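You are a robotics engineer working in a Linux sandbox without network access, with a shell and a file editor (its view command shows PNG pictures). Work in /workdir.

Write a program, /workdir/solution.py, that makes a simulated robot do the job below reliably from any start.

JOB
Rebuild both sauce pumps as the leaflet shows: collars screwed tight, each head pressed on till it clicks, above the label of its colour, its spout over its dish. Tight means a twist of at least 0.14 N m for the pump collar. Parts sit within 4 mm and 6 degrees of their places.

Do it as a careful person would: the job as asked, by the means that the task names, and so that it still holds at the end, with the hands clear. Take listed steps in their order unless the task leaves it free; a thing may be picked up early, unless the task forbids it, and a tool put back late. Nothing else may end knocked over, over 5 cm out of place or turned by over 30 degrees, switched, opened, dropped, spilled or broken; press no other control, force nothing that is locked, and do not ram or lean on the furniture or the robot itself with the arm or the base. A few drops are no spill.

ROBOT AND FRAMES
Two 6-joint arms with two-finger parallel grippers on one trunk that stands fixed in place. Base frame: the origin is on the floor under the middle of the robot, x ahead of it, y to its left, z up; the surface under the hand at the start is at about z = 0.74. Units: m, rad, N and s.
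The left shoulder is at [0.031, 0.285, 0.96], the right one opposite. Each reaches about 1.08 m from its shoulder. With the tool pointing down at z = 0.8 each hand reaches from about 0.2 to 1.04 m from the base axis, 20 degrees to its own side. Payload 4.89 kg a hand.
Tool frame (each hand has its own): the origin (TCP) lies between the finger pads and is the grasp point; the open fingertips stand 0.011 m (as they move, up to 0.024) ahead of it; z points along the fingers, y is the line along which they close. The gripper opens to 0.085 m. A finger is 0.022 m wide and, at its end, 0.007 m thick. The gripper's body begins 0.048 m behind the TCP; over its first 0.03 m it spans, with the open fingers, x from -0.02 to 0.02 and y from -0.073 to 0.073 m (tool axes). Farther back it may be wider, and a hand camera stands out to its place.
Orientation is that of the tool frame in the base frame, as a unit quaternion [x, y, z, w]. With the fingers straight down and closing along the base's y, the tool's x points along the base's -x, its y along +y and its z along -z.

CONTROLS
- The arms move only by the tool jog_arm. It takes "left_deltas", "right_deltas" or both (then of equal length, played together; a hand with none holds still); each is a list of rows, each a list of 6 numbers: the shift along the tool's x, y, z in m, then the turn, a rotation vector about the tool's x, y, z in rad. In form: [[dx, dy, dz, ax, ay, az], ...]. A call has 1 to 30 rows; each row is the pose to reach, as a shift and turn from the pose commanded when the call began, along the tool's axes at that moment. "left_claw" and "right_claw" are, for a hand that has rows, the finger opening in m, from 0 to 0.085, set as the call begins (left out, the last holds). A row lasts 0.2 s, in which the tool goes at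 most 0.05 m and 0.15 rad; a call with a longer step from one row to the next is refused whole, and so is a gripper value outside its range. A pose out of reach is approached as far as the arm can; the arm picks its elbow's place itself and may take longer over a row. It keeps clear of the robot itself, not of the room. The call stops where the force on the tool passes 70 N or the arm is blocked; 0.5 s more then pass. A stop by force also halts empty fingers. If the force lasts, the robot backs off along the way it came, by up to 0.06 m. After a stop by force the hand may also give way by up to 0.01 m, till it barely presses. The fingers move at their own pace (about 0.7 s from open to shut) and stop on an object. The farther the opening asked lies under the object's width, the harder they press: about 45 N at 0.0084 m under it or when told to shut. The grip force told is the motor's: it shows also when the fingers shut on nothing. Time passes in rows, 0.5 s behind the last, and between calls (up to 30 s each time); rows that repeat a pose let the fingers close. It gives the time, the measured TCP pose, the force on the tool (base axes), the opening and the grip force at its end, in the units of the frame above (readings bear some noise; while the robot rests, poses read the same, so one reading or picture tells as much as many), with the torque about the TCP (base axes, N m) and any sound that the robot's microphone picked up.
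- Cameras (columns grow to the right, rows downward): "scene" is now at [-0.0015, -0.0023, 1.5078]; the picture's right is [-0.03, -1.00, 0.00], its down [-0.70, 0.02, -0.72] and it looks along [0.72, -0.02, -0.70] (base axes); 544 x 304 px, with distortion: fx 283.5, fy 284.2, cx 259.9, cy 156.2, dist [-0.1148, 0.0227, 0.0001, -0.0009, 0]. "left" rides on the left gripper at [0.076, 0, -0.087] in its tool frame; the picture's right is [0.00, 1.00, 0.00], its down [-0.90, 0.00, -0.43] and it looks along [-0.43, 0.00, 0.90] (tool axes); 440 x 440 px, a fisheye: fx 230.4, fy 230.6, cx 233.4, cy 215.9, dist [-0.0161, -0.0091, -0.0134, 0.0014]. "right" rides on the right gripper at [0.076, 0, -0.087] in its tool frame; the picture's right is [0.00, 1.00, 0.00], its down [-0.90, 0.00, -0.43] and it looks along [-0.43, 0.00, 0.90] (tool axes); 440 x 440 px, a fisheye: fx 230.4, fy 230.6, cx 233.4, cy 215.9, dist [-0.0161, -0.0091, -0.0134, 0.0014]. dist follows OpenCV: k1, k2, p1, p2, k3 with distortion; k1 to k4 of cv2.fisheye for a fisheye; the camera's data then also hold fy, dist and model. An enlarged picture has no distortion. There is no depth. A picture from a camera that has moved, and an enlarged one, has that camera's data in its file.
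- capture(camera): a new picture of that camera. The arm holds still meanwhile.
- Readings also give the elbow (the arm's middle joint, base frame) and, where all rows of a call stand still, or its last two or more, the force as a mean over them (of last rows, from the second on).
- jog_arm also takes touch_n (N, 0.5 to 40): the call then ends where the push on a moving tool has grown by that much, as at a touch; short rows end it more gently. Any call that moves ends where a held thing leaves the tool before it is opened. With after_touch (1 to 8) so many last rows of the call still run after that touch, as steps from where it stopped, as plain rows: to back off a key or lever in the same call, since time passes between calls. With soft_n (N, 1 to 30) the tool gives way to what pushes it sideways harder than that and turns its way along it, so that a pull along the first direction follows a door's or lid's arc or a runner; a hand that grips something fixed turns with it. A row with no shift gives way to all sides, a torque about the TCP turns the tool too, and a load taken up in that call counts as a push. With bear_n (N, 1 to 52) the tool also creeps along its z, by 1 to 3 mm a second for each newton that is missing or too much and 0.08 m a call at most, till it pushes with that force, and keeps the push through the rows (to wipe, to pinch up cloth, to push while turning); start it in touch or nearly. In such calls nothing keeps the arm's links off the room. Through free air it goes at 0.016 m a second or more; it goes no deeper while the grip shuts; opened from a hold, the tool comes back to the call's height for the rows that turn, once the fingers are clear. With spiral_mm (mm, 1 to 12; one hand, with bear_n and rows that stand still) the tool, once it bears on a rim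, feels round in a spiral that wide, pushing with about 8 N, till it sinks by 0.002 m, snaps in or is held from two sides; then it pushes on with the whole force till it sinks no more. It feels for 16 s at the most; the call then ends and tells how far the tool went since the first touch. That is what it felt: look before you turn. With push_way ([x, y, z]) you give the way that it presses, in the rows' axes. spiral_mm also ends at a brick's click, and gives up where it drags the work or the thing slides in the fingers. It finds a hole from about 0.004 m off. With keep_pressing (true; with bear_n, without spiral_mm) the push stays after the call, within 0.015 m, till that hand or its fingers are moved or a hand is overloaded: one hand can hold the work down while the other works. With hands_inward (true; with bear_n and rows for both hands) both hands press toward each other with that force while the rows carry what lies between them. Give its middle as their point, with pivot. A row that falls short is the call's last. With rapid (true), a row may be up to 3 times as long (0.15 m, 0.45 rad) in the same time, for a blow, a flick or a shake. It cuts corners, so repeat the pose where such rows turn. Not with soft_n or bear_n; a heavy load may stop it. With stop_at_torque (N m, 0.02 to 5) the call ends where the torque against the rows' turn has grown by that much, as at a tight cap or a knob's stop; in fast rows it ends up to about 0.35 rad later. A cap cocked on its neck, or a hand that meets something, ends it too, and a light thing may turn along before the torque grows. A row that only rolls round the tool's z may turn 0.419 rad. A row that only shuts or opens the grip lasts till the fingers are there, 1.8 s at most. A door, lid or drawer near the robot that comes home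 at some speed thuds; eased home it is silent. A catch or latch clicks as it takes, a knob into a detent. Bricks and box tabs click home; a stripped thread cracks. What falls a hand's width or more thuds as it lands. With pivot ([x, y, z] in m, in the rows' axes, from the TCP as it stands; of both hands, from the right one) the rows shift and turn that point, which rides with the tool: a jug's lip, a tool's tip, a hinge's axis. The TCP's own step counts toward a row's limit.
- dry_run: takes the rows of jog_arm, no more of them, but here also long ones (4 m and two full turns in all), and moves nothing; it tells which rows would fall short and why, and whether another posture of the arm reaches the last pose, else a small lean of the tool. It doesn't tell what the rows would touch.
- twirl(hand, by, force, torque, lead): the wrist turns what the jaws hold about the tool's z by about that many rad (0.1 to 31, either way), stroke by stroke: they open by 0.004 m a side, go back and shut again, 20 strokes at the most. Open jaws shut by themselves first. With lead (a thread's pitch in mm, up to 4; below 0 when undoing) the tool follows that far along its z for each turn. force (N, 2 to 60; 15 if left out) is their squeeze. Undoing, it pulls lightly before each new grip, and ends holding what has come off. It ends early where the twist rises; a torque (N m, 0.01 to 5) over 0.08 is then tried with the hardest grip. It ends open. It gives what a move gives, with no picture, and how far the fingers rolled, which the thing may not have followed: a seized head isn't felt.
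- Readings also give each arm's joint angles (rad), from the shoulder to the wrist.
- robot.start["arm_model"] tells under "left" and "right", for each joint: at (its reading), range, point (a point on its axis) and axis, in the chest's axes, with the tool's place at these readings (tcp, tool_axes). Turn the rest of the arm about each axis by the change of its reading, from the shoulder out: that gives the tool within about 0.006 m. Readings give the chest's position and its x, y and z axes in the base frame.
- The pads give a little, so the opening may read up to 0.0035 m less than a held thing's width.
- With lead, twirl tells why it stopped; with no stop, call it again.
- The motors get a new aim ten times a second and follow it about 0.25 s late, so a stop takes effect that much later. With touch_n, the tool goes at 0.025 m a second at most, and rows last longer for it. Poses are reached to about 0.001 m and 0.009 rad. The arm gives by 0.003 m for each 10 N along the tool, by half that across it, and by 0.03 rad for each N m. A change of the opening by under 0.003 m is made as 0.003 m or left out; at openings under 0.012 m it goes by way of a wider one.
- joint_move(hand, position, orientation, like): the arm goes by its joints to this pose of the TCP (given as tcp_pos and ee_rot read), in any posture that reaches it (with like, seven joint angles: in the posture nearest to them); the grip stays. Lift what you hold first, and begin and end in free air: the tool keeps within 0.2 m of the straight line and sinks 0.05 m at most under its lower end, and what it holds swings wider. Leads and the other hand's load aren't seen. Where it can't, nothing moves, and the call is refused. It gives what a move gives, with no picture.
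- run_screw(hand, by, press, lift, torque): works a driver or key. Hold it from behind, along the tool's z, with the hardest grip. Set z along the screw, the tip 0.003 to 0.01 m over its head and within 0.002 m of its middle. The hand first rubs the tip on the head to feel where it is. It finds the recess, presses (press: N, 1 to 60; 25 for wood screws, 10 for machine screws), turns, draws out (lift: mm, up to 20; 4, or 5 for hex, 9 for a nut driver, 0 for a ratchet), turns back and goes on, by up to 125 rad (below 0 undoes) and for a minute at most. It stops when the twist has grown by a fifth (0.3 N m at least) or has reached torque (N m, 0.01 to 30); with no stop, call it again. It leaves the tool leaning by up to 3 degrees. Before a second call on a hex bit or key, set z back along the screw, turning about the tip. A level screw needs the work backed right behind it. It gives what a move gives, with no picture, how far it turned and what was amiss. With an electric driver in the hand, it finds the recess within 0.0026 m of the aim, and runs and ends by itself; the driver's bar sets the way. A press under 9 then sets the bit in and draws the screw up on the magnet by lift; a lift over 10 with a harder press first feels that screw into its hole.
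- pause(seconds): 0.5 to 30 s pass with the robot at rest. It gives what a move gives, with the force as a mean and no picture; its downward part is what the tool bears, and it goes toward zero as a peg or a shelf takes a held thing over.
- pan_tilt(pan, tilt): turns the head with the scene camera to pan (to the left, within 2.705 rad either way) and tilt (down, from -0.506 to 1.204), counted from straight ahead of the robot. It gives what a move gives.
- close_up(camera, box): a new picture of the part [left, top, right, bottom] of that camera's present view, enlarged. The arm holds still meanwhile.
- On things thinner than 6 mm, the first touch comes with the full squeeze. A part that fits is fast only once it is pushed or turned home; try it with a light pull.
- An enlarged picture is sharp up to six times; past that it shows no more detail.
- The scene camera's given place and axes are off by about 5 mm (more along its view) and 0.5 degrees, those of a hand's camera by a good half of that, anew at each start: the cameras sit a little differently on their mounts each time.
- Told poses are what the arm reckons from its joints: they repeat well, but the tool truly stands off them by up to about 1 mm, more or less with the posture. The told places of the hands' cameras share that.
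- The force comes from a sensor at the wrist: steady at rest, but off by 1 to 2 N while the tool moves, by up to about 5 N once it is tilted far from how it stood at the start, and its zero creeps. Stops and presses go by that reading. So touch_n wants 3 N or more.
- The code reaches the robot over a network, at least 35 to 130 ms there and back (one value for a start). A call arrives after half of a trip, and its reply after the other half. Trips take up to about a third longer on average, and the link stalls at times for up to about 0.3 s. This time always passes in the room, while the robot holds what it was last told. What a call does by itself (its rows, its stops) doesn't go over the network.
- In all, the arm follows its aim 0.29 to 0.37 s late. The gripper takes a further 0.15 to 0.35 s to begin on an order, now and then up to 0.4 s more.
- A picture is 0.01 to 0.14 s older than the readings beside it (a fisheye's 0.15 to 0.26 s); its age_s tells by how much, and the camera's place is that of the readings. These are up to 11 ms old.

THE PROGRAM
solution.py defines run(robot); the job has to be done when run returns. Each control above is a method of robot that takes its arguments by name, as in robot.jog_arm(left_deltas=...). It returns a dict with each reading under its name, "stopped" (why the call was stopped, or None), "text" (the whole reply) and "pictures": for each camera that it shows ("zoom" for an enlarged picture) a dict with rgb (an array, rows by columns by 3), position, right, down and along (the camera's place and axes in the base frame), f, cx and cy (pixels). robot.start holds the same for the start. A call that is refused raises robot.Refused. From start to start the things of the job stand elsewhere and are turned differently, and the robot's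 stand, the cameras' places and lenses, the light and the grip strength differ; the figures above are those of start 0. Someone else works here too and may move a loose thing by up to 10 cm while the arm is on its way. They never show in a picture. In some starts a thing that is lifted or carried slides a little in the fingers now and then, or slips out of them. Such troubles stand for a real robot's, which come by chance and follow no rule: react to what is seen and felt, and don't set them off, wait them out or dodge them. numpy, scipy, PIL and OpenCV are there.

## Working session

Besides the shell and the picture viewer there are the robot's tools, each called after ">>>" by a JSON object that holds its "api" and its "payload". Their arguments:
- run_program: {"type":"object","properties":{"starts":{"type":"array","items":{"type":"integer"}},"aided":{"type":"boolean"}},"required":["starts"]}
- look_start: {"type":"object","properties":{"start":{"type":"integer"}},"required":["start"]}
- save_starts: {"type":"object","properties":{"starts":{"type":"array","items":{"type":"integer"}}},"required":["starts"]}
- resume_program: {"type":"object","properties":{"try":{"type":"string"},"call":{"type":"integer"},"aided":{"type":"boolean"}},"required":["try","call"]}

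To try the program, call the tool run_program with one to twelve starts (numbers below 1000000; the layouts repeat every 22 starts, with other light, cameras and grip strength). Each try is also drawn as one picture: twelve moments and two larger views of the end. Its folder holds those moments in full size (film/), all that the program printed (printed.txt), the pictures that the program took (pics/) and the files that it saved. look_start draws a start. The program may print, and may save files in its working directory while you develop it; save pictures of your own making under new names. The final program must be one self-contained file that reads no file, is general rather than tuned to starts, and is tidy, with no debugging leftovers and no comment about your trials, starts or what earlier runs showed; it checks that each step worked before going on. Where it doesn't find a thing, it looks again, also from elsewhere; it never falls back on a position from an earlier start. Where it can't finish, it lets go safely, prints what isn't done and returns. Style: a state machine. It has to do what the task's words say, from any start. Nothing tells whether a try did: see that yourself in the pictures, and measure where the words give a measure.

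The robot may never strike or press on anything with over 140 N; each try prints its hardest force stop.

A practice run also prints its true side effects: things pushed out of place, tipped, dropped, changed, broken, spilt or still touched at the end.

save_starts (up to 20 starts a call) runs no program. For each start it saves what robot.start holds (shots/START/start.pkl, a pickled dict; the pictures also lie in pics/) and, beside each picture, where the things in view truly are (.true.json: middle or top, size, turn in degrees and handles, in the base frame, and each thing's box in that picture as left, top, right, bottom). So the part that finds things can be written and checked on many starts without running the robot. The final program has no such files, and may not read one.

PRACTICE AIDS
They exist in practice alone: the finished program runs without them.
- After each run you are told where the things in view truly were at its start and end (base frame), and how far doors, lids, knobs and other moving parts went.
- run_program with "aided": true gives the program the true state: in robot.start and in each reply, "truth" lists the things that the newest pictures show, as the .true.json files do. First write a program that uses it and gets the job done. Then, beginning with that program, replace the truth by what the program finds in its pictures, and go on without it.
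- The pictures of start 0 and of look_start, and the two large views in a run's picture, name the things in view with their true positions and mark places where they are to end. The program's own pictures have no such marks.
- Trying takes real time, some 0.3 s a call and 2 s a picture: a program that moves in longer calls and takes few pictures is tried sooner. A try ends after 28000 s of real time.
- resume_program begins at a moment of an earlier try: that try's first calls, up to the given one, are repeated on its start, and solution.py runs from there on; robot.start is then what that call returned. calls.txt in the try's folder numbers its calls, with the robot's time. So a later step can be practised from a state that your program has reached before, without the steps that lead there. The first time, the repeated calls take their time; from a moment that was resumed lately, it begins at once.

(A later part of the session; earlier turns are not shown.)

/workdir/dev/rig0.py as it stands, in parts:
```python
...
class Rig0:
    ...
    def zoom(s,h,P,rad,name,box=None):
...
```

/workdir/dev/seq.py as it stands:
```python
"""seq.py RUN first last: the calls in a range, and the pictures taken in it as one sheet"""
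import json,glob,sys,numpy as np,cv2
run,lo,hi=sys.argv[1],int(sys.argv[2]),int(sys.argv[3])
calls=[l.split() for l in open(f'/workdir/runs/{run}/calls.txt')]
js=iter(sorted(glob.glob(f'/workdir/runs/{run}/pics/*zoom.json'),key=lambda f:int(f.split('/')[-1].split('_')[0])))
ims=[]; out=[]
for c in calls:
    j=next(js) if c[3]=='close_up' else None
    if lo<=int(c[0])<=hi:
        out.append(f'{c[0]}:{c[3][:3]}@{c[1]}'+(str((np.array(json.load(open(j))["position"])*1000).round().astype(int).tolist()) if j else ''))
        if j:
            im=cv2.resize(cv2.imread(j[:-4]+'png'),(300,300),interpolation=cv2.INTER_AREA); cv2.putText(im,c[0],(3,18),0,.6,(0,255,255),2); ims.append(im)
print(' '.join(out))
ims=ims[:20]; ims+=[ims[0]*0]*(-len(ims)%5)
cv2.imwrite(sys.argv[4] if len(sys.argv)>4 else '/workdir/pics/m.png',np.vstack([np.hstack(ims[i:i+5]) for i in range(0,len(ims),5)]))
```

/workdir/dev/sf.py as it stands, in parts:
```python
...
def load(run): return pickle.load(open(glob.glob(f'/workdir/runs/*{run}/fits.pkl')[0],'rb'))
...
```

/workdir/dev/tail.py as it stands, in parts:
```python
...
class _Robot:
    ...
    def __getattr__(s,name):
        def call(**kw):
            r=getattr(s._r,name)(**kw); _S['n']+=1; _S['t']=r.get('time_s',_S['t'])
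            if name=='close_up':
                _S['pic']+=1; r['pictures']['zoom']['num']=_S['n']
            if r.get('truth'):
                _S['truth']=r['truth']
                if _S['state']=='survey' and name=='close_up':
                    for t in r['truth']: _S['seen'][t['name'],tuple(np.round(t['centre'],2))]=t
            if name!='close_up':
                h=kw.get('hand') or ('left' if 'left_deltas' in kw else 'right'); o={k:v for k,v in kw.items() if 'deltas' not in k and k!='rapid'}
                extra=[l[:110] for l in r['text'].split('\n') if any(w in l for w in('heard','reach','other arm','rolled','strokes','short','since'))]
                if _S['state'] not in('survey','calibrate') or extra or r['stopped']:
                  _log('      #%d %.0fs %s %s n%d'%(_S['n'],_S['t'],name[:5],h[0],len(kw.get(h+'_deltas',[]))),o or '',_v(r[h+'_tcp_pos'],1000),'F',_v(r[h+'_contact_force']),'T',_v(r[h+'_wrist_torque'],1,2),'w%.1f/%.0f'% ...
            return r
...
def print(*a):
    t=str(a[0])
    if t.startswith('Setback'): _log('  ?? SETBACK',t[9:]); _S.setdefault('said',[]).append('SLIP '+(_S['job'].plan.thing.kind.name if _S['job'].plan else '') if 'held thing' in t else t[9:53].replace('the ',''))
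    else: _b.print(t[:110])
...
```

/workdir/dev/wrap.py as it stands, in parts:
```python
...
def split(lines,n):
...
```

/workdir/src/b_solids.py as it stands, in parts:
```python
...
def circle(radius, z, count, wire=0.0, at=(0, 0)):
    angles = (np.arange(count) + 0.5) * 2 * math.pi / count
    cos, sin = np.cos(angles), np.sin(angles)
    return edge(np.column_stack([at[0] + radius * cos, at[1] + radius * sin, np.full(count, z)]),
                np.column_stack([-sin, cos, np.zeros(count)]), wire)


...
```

```bash
cd /workdir && for s in 87 12 3 131; do echo "=== $s"; awk '/GRIP HIGH/{p=1;n=0} p{print; n++} /^INSPECT|^SURVEY/{if(p&&n>3){p=0}}' runs/033_start$s/log.txt | grep -v "fit[0-9]* barrel\|SETBACK\|^GRIP [0-9]\|^RELEASE\|^INSPECT" | sed 's/ T \[[^]]*\]//; s/(real [0-9]*)//; s/ n[0-9]* d / d /; s/ at \[[^]]*\] err/ err/; s/ yaw [^ ]*//' | cut -c1-150 | head -$([ $s = 87 ] && echo 48 || echo 0); done
```

```text
=== 87
  GRIP HIGH 18.4
      #325 596s jog_a l n9 {'touch_n': 6.0} [626.3 -98.0 844.9] F [0.4 -0.2 -0.4] w24.0/0  
      #326 598s jog_a l n1 {'left_claw': 0.002} [626.3 -98.0 845.0] F [0.4 -0.2 -0.3] w12.0/31  
      #327 599s jog_a l n4  [671.6 -98.1 879.3] F [0.2 -0.7 -0.5] w12.0/30  
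CARRY 599s  
      #328 608s jog_a l n25  [894.0 188.2 991.4] F [0.3 -0.1 -0.7] w11.6/31  
    fit321 piston [330] m0.14 d [-0.7 -0.1 -0.3] [-0.0 -0.1 0.0] err[-0.6 -0.0 21.6] tilt 0.0/0
    fit322 piston [330] m0.11 d [-0.3 0.0 1.2] [-0.0 -2.9 -0.0] err[0.3 -0.1 20.2] tilt 2.8/0
    fit323 piston [330] m0.14 d [3.2 0.0 -0.9] [-0.0 -8.9 -0.0] err[-0.5 0.1 22.6] tilt 8.9/0
AIM 608s  
      #331 610s jog_a l n3  [893.7 218.4 981.6] F [0.2 -1.1 -0.4] w12.0/31  
    fit324 piston [332] m0.08 d [0.6 -0.1 0.6] [-0.0 -0.0 0.0] err[-7.6 7.8 19.9] tilt 0.5/12
    fit325 piston [332] m0.09 d [1.2 -0.1 1.6] [-0.1 0.9 0.0] err[-8.6 8.0 18.9] tilt 1.2/12
    fit326 piston [332] m0.14 d [4.6 0.0 -4.9] [0.1 19.8 -0.1] err[-20.0 10.0 27.0] tilt 20.1/12
INSERT 610s  
      #333 612s jog_a l n10 {'touch_n': 6.0} [893.3 218.3 969.6] F [-0.2 -0.7 0.8] w12.0/31 stopped in row 5 (left hand): the force on the tool change
      #334 614s jog_a l n11 {'touch_n': 6.0} [891.6 218.3 969.4] F [-0.4 -0.6 0.5] w12.0/30 stopped in row 6 (left hand): the force on the tool change
      #335 616s jog_a l n11 {'touch_n': 6.0} [894.8 218.0 969.6] F [0.1 -0.4 0.1] w12.0/31 stopped in row 6 (left hand): the force on the tool changed
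      #336 618s jog_a l n11 {'touch_n': 6.0} [889.8 219.0 968.5] F [0.2 -0.4 0.7] w12.0/31 stopped in row 6 (left hand): the force on the tool changed
      #337 620s jog_a l n11 {'touch_n': 6.0} [895.4 218.4 969.5] F [-0.1 -0.4 0.7] w12.0/31 stopped in row 6 (left hand): the force on the tool change
      #338 622s jog_a l n11 {'touch_n': 6.0} [893.3 220.1 969.2] F [0.2 0.0 0.4] w12.0/31 stopped in row 6 (left hand): the force on the tool changed 
      #339 624s jog_a l n11 {'touch_n': 6.0} [893.7 221.0 969.0] F [-0.4 -0.4 0.3] w12.0/30 stopped in row 6 (left hand): the force on the tool change
      #340 625s jog_a l n3  [893.4 220.8 981.1] F [0.0 -0.2 -0.7] w12.0/31  
CARRY 625s  
      #341 627s jog_a l n3  [893.1 188.6 991.4] F [0.2 -0.2 -0.7] w12.0/31  
    fit329 piston [343] m0.05 d [-0.1 -0.1 -0.1] [-0.1 0.0 -0.0] err[-13.0 8.1 18.6] tilt 0.2/20
    fit330 piston [343] m0.06 d [1.3 -0.1 1.8] [-0.1 -0.2 -0.0] err[-14.3 8.3 16.7] tilt 0.1/20
    fit331 piston [343] m0.15 d [4.9 0.0 0.6] [-0.2 18.5 0.1] err[-25.8 10.5 19.2] tilt 18.6/20
AIM 627s  
      #344 628s jog_a l n3  [892.3 220.5 981.5] F [-0.1 -0.7 -0.7] w12.0/30  
    fit332 piston [345] m0.06 d [0.4 -0.0 0.3] [-0.1 -0.0 0.0] err[-12.8 8.8 17.6] tilt 0.3/21
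    fit333 piston [345] m0.07 d [-0.6 -0.0 1.7] [-0.0 -3.5 -0.0] err[-10.4 8.4 16.2] tilt 3.8/21
    fit334 piston [345] m0.28 d [4.9 -0.1 -0.6] [-0.0 5.8 0.0] err[-19.8 9.9 18.5] tilt 5.5/21
AIM 628s  
      #346 630s jog_a l n3  [895.4 219.0 981.2] F [-0.3 -0.6 -0.6] w12.0/31  
    fit336 piston [347] m0.05 d [-0.2 -0.1 -0.0] [0.0 -0.0 -0.0] err[-21.7 9.4 16.5] tilt 0.3/25
    fit337 piston [347] m0.06 d [1.5 0.2 2.1] [0.0 -0.8 0.0] err[-15.3 8.7 14.2] tilt 6.4/25
    fit338 piston [347] m0.10 d [-0.1 0.1 4.0] [0.1 -0.8 0.0] err[-13.6 8.3 12.6] tilt 6.3/25
INSERT 630s  
      #348 633s jog_a l n10 {'touch_n': 6.0} [896.1 219.3 951.5] F [0.1 -0.6 0.8] w12.0/30 stopped in row 7 (left hand): the force on the tool changed
      #349 635s jog_a l n9 {'touch_n': 6.0} [894.5 218.8 950.6] F [0.1 -0.5 -0.1] w12.0/31 stopped in row 6 (left hand): the force on the tool changed
      #350 637s jog_a l n9 {'touch_n': 6.0} [897.6 219.0 950.3] F [-0.3 -0.1 0.3] w12.0/31 stopped in row 6 (left hand): the force on the tool changed
      #351 639s jog_a l n9 {'touch_n': 6.0} [893.0 219.7 949.6] F [0.5 -0.2 -0.8] w12.0/31 stopped in row 6 (left hand): the force on the tool changed
      #352 642s jog_a l n9 {'touch_n': 6.0} [899.1 218.9 917.4] F [0.2 -0.8 0.4] w12.0/31  
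      #353 643s jog_a l n1 {'left_claw': 0.024} [899.1 218.9 917.5] F [-0.1 -0.6 0.3] w23.6/0  
      #354 645s jog_a l n4  [894.2 219.8 967.3] F [0.1 -0.6 0.0] w23.6/0  
=== 12
=== 3
=== 131
```

```bash
cd /workdir && awk '/GRIP HIGH/{c++} c>=2' runs/033_start87/log.txt | grep "found:\|^APPROACH\|fit[0-9]* piston\|TROUBLE\|MAKE_ROOM" | sed 's/(real [0-9]*)//; s/red head \[[^]]*\] [0-9.]* FALSE;\? \?//; s/valve ball \[[^]]*\] tilt [0-9]*;\? \?//g' | grep -v "^    fit" | cut -c1-210 | head -48
```

```text
(no output)
```

```bash
cd /workdir && awk '/#354 /{c=1} c' runs/033_start87/log.txt | grep "found:\|^APPROACH\|fit[0-9]* piston\|TROUBLE\|MAKE_ROOM" | sed 's/(real [0-9]*)//; s/red head \[[^]]*\] [0-9.]* FALSE;\? \?//; s/valve ball \[[^]]*\] tilt [0-9]*;\? \?//g' | grep -v "^    fit" | cut -c1-190 | head -42; python3 - <<'E'
import glob,re,numpy as np,collections
M=collections.defaultdict(list)
for f in sorted(glob.glob('runs/02[1-8]*/log.txt')+glob.glob('runs/031*/log.txt')):
    st=None; cur=None
    for l in open(f):
        if re.match(r'[A-Z_]+ \d+s',l):
            if cur and cur[1]: M[cur[0],cur[2]].append(max(cur[1]))
            st=l.split()[0]; cur=None
            if st=='APPROACH': kind=re.search(r'\) (.*?) (left|right) pitch',l).group(1); seat='-> None' not in l
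            if st=='AIM': cur=(kind,[],seat)
        m=re.match(r'\s+fit\d+ (.*?) \[\d+\] m([\d.]+)',l)
        if cur and m and m.group(1)==cur[0]: cur[1].append(float(m.group(2)))
for k,v in sorted(M.items()): v=np.array(v); print(k,len(v),'unseen',(v<.225).sum(),np.percentile(v,[0,5,25,50]).round(2))
E
```

```text
  !! TROUBLE Trouble('the piston is not where it was')
  found: piston [801 162 771] 0.23 FALSE | true: pump piston [980 103 749] tilt 95 MISSED
APPROACH 689s  piston left pitch 0 at [605 315 739] -> piston of the left pump [893 219 835] cost 0.21
MAKE_ROOM 733s  
  !! TROUBLE Trouble('there is no way to fit the piston of the right pump')
  found: piston [810 220 864] 0.23 FALSE | true: pump piston [980 103 749] tilt 95 MISSED
APPROACH 770s  piston left pitch 60 at [798 262 867] -> None [770 -5 740] cost 3.73
  !! TROUBLE Trouble('the piston is not where it was')
  found: piston [800 132 868] 0.24 FALSE | true: pump piston [980 103 749] tilt 95 MISSED
APPROACH 831s  piston left pitch -40 at [783 91 871] -> None [770 -5 740] cost 2.60
  !! TROUBLE Trouble('the piston is not where it was')
  found: piston [799 158 869] 0.23 FALSE | true: pump piston [980 103 749] tilt 95 MISSED
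APPROACH 893s  piston right pitch -40 at [784 200 872] -> None [770 -5 740] cost 2.81
  !! TROUBLE Trouble('the piston is not where it was')
  found: piston [816 196 772] 0.27 FALSE | true: pump piston [980 103 749] tilt 95 MISSED
MAKE_ROOM 962s  
  !! TROUBLE Trouble('there is no way to fit the piston of the right pump')
  found: piston [1017 526 749] 0.27 FALSE | true: pump piston [980 103 749] tilt 95 MISSED
APPROACH 1011s  cream head left pitch -20 at [1004 607 741] -> None [650 55 740] cost 0.67
APPROACH 1053s  collar left pitch -20 at [1011 513 741] -> None [665 160 740] cost 2.02
APPROACH 1080s  piston left pitch 90 at [1015 482 752] -> None [809 -26 753] cost 4.18
  !! TROUBLE Trouble('the piston is not where it was')
  found: piston [982 -264 749] 0.24 FALSE | true: pump piston [980 103 749] tilt 95 MISSED
APPROACH 1130s  red head right pitch 60 at [928 -248 751] -> None [770 -5 740] cost 3.60
APPROACH 1154s  red head right pitch 60 at [928 -249 752] -> None [770 -5 740] cost 4.38
APPROACH 1157s  red head right pitch 74 at [927 -249 752] -> None [810 -31 752] cost 3.29
  found: piston [1050 33 750] 0.22 FALSE | true: pump piston [980 103 749] tilt 95 MISSED
MAKE_ROOM 1216s  
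  !! TROUBLE Trouble('there is no way to fit the piston of the right pump')
  found: | true: pump piston [980 103 749] tilt 95 MISSED
MAKE_ROOM 1282s  
  !! TROUBLE Trouble('there is no way to fit the piston of the right pump')
  found: | true: pump piston [980 103 749] tilt 95 MISSED
MAKE_ROOM 1344s  
  !! TROUBLE Trouble('there is no way to fit the piston of the right pump')
  found: piston [813 144 868] 0.22 FALSE | true: pump piston [980 103 749] tilt 95 MISSED
APPROACH 1411s  piston left pitch -90 at [772 162 872] -> None [719 288 753] cost 3.82
  !! TROUBLE Trouble('the piston is not where it was')
  found: piston [788 130 868] 0.20 FALSE | true: pump piston [980 103 749] tilt 95 MISSED
APPROACH 1486s  piston right pitch -50 at [771 171 871] -> None [695 325 740] cost 3.12
  !! TROUBLE Trouble('the piston is not where it was')
  found: piston [801 131 858] 0.22 FALSE | true: pump piston [980 103 749] tilt 95 MISSED
('ball', False) 6 unseen 0 [0.6  0.6  0.61 0.62]
('ball', True) 112 unseen 0 [0.54 0.59 0.63 0.65]
('barrel', False) 20 unseen 0 [0.41 0.43 0.48 0.55]
('barrel', True) 124 unseen 1 [0.12 0.46 0.53 0.56]
('collar', False) 20 unseen 5 [0.09 0.14 0.28 0.54]
('collar', True) 94 unseen 0 [0.38 0.46 0.56 0.59]
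('cream head', False) 25 unseen 2 [0.13 0.18 0.36 0.41]
('cream head', True) 52 unseen 1 [0.2  0.29 0.4  0.46]
('dish', False) 22 unseen 0 [0.56 0.58 0.61 0.65]
('dish', True) 96 unseen 0 [0.54 0.57 0.62 0.65]
('lid', False) 3 unseen 0 [0.71 0.71 0.72 0.72]
('lid', True) 108 unseen 0 [0.45 0.46 0.52 0.55]
('piston', False) 5 unseen 0 [0.58 0.58 0.59 0.64]
('piston', True) 109 unseen 4 [0.19 0.31 0.61 0.64]
('red head', False) 32 unseen 0 [0.29 0.32 0.45 0.49]
('red head', True) 63 unseen 7 [0.08 0.14 0.39 0.52]
('spring', False) 18 unseen 0 [0.35 0.36 0.4  0.47]
('spring', True) 92 unseen 0 [0.3  0.32 0.36 0.38]
```

```bash
cd /workdir && sed -n 60,135p dev/tail.py | grep -n "worlds\|survey" | cut -c1-260; cat > dev/at.py <<'E'
"""at.py RUN x y z first last: crops of the pictures (by call number) that cover a point"""
import json,glob,sys,numpy as np,cv2
run=sys.argv[1]; P=np.array(sys.argv[2:5],float); lo,hi=map(int,sys.argv[5:7])
calls=[l.split() for l in open(f'/workdir/runs/{run}/calls.txt')]
js=iter(sorted(glob.glob(f'/workdir/runs/{run}/pics/*zoom.json'),key=lambda f:int(f.split('/')[-1].split('_')[0])))
ims=[]
for c in calls:
    j=next(js) if c[3]=='close_up' else None
    if j and lo<=int(c[0])<=hi:
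        d=json.load(open(j)); v=P-d['position']; z=v@d['along']; u=d['cx']+d['f']*(v@d['right'])/z; w=d['cy']+d['f']*(v@d['down'])/z
        if z>0 and 0<u<440 and 0<w<440:
            im=cv2.imread(j[:-4]+'png'); cv2.circle(im,(int(u),int(w)),int(d['f']/z*.06),(0,0,255),1); cv2.putText(im,c[0]+str(np.round(d['position'],2)),(3,18),0,.6,(0,255,255),2); ims.append(im)
print(len(ims)); ims=ims[-6:]; ims+=[ims[0]*0]*(-len(ims)%3)
cv2.imwrite('/workdir/pics/m.png',np.vstack([np.hstack(ims[i:i+3]) for i in range(0,len(ims),3)]))
E
grep -n -B1 -A3 "^SURVEY" runs/033_start87/log.txt | grep -A6 "SURVEY 7[89]\|SURVEY 6" | cut -c1-120 | head; python3 dev/at.py 033_start87 0.980 0.103 0.749 360 400
```

```text
15:        if name=='survey':
22:            _S.setdefault('worlds',[]).append(([(t.kind.name,t.pose,t.score) for t in s.world.things],s.world.top))
29:    _S.setdefault('surveys',[]).append([dict(num=v.num,f=v.focal,centre=v.centre,camera=v.camera,blockers=vars(v.blockers)) for v in views])
69:    _pickle.dump(dict(fits=_FITS,pics=_PICS,surveys=_S.get('surveys'),worlds=_S.get('worlds'),truths=_S.get('truths')),open('fits.pkl','wb'))
670:SURVEY 653s (real 715) 
671-  found: red head [974 -261 757] 0.61 FALSE; piston [801 162 771] 0.23 FALSE | true: valve ball [893 220 775] tilt 1
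672-CHOOSE 689s (real 761) 
673-APPROACH 689s (real 761) piston left pitch 0 at [605 315 739] -> piston of the left pump [893 219 835] cost 0.21
--
708-RECOVER 733s (real 798) 
709:SURVEY 733s (real 798) 
--
731:SURVEY 794s (real 860) 
732-  found: red head [974 -260 757] 0.61 FALSE; piston [800 132 868] 0.24 FALSE | true: valve ball [893 220 775] tilt 1
4
```

View /workdir/pics/m.png

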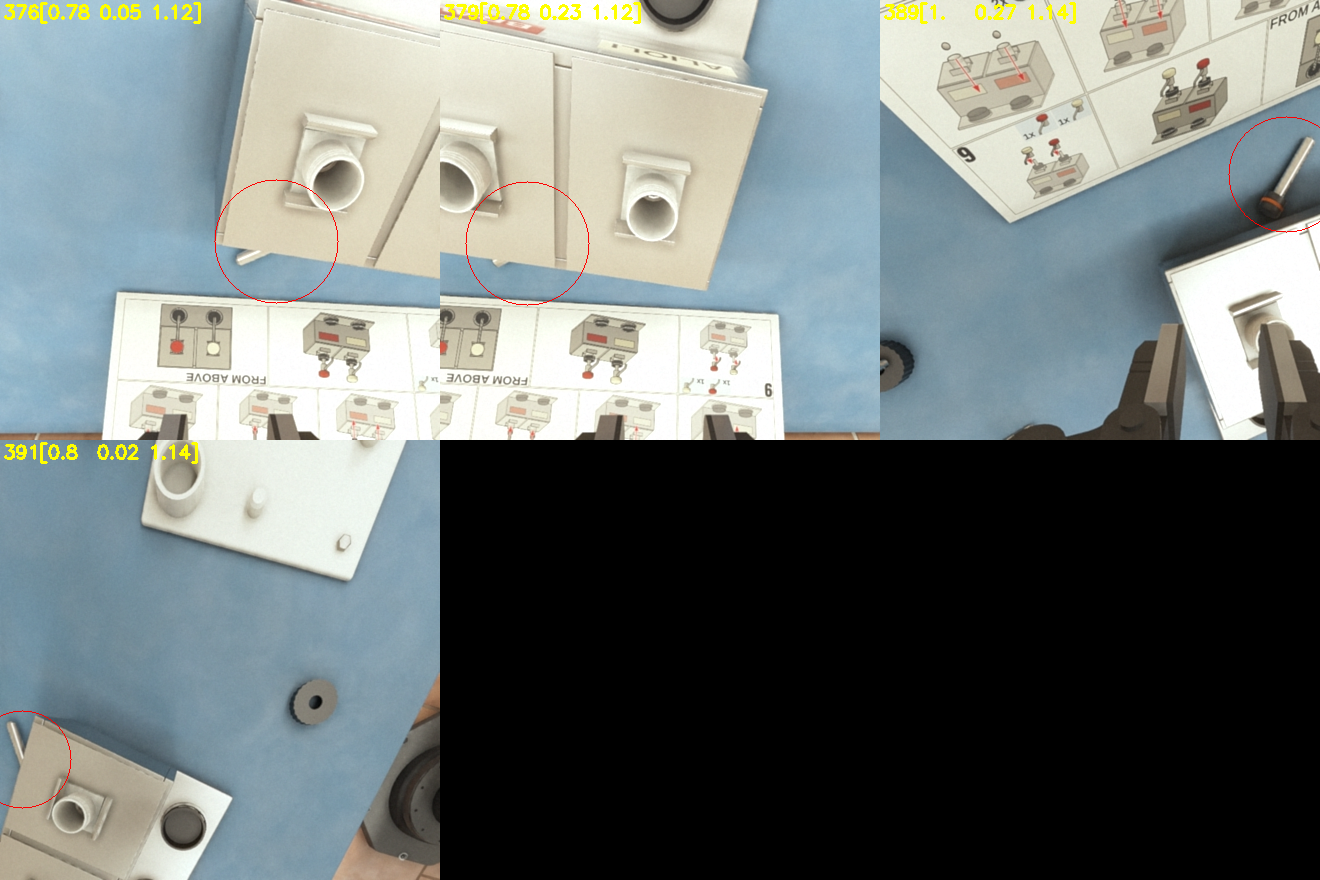

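```bash
cd /workdir && python3 dev/seq.py 033_start87 323 347 pics/m.png >/dev/null; for s in 12 3 131; do echo "=== $s"; awk '/GRIP HIGH/{p=1;n=0} p{print; n++} /^INSPECT|^SURVEY|^INSERT/{if(p&&n>3){p=0}}' runs/033_start$s/log.txt | grep "HIGH\|fit[0-9]* piston\|TROUBLE\|^AIM" | sed 's/ T \[[^]]*\]//; s/(real [0-9]*)//; s/ n[0-9]* d / d /; s/ at \[[^]]*\] err/ err/; s/ yaw [^ ]*//' | cut -c1-120 | head -22; done; sed -n 1,58p src/d_vision.py | grep -n "def \|class "; sed -n 243,278p src/f_search.py
```

```text
=== 12
  GRIP HIGH 17.3
    fit318 piston [273] m0.07 d [0.2 -0.1 0.1] [0.4 0.0 -0.0] err[-0.7 -0.0 16.8] tilt 0.4/1
    fit319 piston [273] m0.21 d [0.4 -0.1 1.1] [0.3 0.6 -0.0] err[-1.1 0.2 15.8] tilt 0.7/1
    fit320 piston [273] m0.17 d [4.3 0.1 7.0] [0.0 -13.4 0.0] err[1.1 -0.6 10.7] tilt 13.6/1
AIM 508s  
    fit321 piston [275] m0.08 d [-0.1 0.1 0.0] [0.1 -0.0 -0.0] err[-0.1 2.9 16.2] tilt 0.7/4
    fit322 piston [275] m0.12 d [2.1 0.1 1.3] [0.2 2.1 -0.0] err[-2.8 4.3 14.9] tilt 1.8/4
    fit323 piston [275] m0.16 d [2.4 -0.0 -0.3] [0.3 7.9 -0.1] err[-5.5 5.5 16.7] tilt 7.5/4
  GRIP HIGH 19.1
    fit368 piston [377] m0.12 d [-0.6 -0.0 -0.2] [0.0 -0.1 -0.0] err[-0.4 0.4 19.7] tilt 0.3/0
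    fit369 piston [377] m0.09 d [-0.3 -0.0 -0.3] [-0.0 -2.2 -0.0] err[0.2 0.7 19.8] tilt 2.3/0
    fit370 piston [377] m0.08 d [-5.7 0.1 -4.9] [-0.1 -4.8 -0.0] err[6.4 2.8 24.5] tilt 5.0/0
AIM 677s  
  !! TROUBLE Trouble('the right arm fell short of its goal')
AIM 681s  
  !! TROUBLE Trouble('the right arm was stopped: stopped in row 26 (right hand): the held thing left the tool; the comma
=== 3
  GRIP HIGH 19.1
  !! TROUBLE Trouble('the left arm was stopped: stopped in row 3 (left hand): the held thing left the tool; the commande
  GRIP HIGH 20.0
    fit334 piston [668] m0.19 d [-0.1 0.0 0.2] [-0.1 -0.0 0.0] err[-0.5 -1.2 19.0] tilt 0.9/1
    fit335 piston [668] m0.17 d [-0.7 0.1 0.8] [-0.0 -1.6 -0.0] err[0.7 -1.0 18.5] tilt 2.4/1
    fit336 piston [668] m0.15 d [-1.7 0.1 -2.2] [0.0 -0.7 0.0] err[1.3 -0.9 21.5] tilt 1.5/1
AIM 1306s  
  !! TROUBLE Trouble('the right arm fell short of its goal')
AIM 1310s  
    fit337 piston [673] m0.03 d [0.1 0.0 0.0] [-0.0 0.0 -0.0] err[-12.8 4.2 17.1] tilt 0.3/20
    fit338 piston [673] m0.05 d [2.1 0.0 1.6] [0.0 -0.6 0.0] err[-14.6 4.6 15.6] tilt 0.4/20
    fit339 piston [673] m0.16 d [2.8 -0.4 -4.1] [0.4 -15.9 0.2] err[-8.9 2.5 22.2] tilt 15.7/20
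=== 131
  GRIP HIGH 12.1
  !! TROUBLE Trouble('the left arm was stopped: stopped in row 4 (left hand): the held thing left the tool; the commande
  GRIP HIGH 12.4
    fit341 piston [530] m0.19 d [-0.1 -0.1 0.2] [-0.0 -0.1 0.0] err[1.1 -0.7 10.6] tilt 0.3/0
    fit342 piston [530] m0.26 d [2.2 -0.0 3.4] [0.0 0.8 -0.0] err[-1.6 -0.2 7.3] tilt 1.1/0
    fit343 piston [530] m0.64 d [1.2 -0.0 9.9] [-0.0 -0.4 -0.0] err[-0.1 -0.5 0.8] tilt 0.3/0
AIM 957s  
    fit344 piston [532] m0.64 d [-0.0 0.0 0.0] [-0.0 0.0 -0.0] err[-0.1 0.0 0.8] tilt 0.3/0
    fit345 piston [532] m0.24 d [2.5 0.1 3.1] [0.0 0.6 -0.0] err[-1.8 0.4 7.7] tilt 0.9/0
    fit346 piston [532] m0.65 d [1.2 -0.0 10.0] [-0.1 -0.4 -0.0] err[-0.1 0.0 0.7] tilt 0.2/0
5:class View:
8:    def __init__(self, picture, camera, blockers=NOTHING):
14:    def project(self, points):
18:    def covers(self, points, border=4):
22:    def sample(self, image, points):
26:    def outline(self, shape, at, around):
44:class Evidence:
47:    def __init__(self, shape, at, views, around, reach):
55:    def _measure(view, points, tangents, normals, reach):


def find_spout(at, views, around):
    """The twist of a head that best puts its spout on a narrow bar, no bluer than what lies beside it, and the
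    support for that: from -1 where the views show no bar, over 0 where they show nothing, to 1."""
    twists = np.linspace(-HALF, HALF, 240, endpoint=False)
    middles = np.array([place(at @ turn_z(twist), SPOUT) for twist in twists])
    votes, counts = np.zeros(len(twists)), np.zeros(len(twists))
    for view in views:
        across = unit(np.cross(middles[:, -1:] - middles[:, :1], view.eye - middles))
        points = middles[:, :, None] + across[:, :, None] * np.array([[-8], [8], [-2], [0], [2]]) * MM
        colours = view.sample(cv2.GaussianBlur(view.image, (0, 0), 0.8), points.reshape(len(twists), -1, 3))
        left, right, inside = np.split(colours.reshape(points.shape), [1, 2], axis=2)
        steps = inside - left, inside - right
        steely = np.minimum(*(step[..., 0] - step[..., 2] for step in steps)) > -0.2
        contrast = np.sqrt(np.maximum((steps[0] * steps[1]).sum(axis=3) * steely, 0)).max(axis=2)
        hidden = (KNOB.moved(at) + view.blockers + around).grown(2 * MM).hide(view.eye, middles.reshape(-1, 3))
        shown = view.covers(middles) & ~hidden.reshape(contrast.shape)
        votes += (ramp(contrast, 0.08, 0.25) * shown).sum(axis=1)
        counts += shown.sum(axis=1)
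    support = sum(np.roll(votes / (counts + 6), step) for step in (-1, 0, 1)) / 3
    best = (support + 0.45 * (np.abs(twists) < 0.2)).argmax()
    return twists[best], support[best]


def locate(thing, views, others, play, rise=1.5 * MM, fallen=False):
    """Fit a thing among the others. A head's knob fits whichever way it points, so its spout is sought all round."""
    around = solids_of([other for other in others if other is not thing], thing.centre(), thing.kind.radius + 0.1)
    fit = fit_resting(thing, views, around, play, rise, fallen)
    if "head" in thing.kind.name and abs(fit.pose[2, 2]) > 0.7:
        twist, support = find_spout(fit.pose, views, around)
        if abs(twist) > 0.2:
            fit = fit_resting(Thing(thing.kind, fit.pose @ turn_z(twist), None), views, around, play, rise, fallen)
        fit.score += 0.2 * min(support - 0.2, 0.0)
        fit.match *= support > -0.15
    return fit
```

View /workdir/pics/m.png

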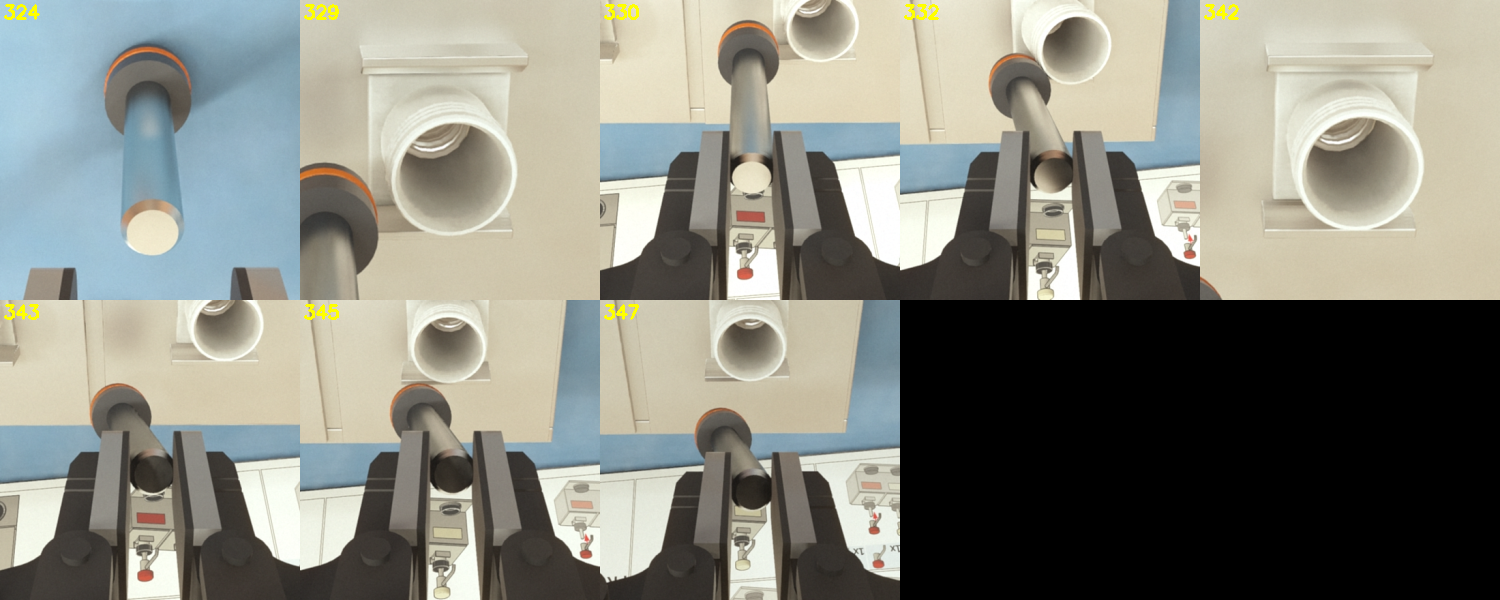

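```bash
cd /workdir && ls && md5sum solution.py bak/solution_v*.py && wc -l src/*.py && cat build.sh && diff -r src bak/src12 | head -200
```

```text
bak
build.sh
dev
lay.py
pics
runs
shots
solution.py
src
start0
78011392c9dc14781842e41a307623d8  solution.py
1821a9e5b9286bc39a7e467a0f8a8f7f  bak/solution_v1.py
0dcbb682521c8fb7610d9504fa627234  bak/solution_v2.py
   114 src/a_geom.py
   130 src/b_solids.py
    87 src/c_shapes.py
   111 src/c_zgripper.py
   146 src/d_vision.py
    73 src/e_kinds.py
   278 src/f_search.py
   589 src/g_plan.py
   115 src/h_rig.py
   611 src/i_job.py
  2254 total
#!/bin/bash
# build.sh [dev]  -> solution.py
cd /workdir
python3 - "$@" <<'P'
import glob,sys
parts=[open(f).read().strip('\n') for f in sorted(glob.glob('src/*.py'))]
s='\n\n\n'.join(parts)+'\n'
if 'dev' in sys.argv: s+=open('dev/tail.py').read().replace('@OPT@','dict(%s)'%','.join(sys.argv[2:]))
open('solution.py','w').write(s); compile(s,'solution.py','exec'); print(len(s.split('\n')),'lines')
P
diff -r src/g_plan.py bak/src12/g_plan.py
42d41
< TAB_HEIGHT = 15 * MM
146c145
<             landings += [at @ lift(TAB_HEIGHT) @ turn_z(angle) for angle in (0.26, 0.79, 1.31)]
---
>             landings += [at @ lift(15 * MM) @ turn_z(angle) for angle in (0.26, 0.79, 1.31)]
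diff -r src/i_job.py bak/src12/i_job.py
18d17
< TWISTS = (0.1, -0.2, 0.3, -0.4, 0.5, -0.6)
415c414
<         """Bring the part near its goal, and look at the seat and the part before they come close."""
---
>         """Bring the part near its goal and look at the seat."""
420d418
<             self.notice_slide()
435,441d432
<     def notice_slide(self):
<         """Take note if the part has slid so far down in the fingers that it could strike its seat."""
<         grasp, held = self.plan.grasp, self.held_pose()
<         self.measure_grasp(self.hand.look(place(held, self.plan.thing.shape.skin)))
<         if self.held_pose()[2, 3] > held[2, 3] - HOVER / 2:
<             self.take_grasp(grasp)
< 
460c451
<         """Lower the part until it rests. Give way to what pushes it aside; twist a flange that lands on the tabs."""
---
>         """Lower the part until it rests, giving way to what pushes it aside."""
467c458
<         before, nudges, twists = hand.force, iter(NUDGES @ np.array([np.cross(UP, across), across])), iter(TWISTS)
---
>         before, nudges = hand.force, iter(NUDGES @ np.array([np.cross(UP, across), across]))
471,472c462
<             held, push = self.held_pose(), (hand.force - before) * (1, 1, 0)
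<             if held[2, 3] < height + (2.2 * MM if seat else 6 * MM):
---
>             if self.held_pose()[2, 3] < height + (2.2 * MM if seat else 6 * MM):
474,477c464,465
<             if seat and seat.kind.name == "barrel" and held[2, 3] < height + TAB_HEIGHT + 0.01:
<                 aside = turned_about(held[:3, 3], turn_z(next(twists, 0.0)))
<             else:
<                 aside = pose(unit(push) * 0.7 * MM if length(push) > 1.0 else next(nudges, (0, 0, 0)))
---
>             push = (hand.force - before) * (1, 1, 0)
>             aside = pose(unit(push) * 0.7 * MM if length(push) > 1.0 else next(nudges, (0, 0, 0)))
479c467
<             corners = [raised, aside @ raised, aside @ lift(depth - held[2, 3]) @ hand.tool]
---
>             corners = [raised, aside @ raised, aside @ lift(depth - self.held_pose()[2, 3]) @ hand.tool]
```

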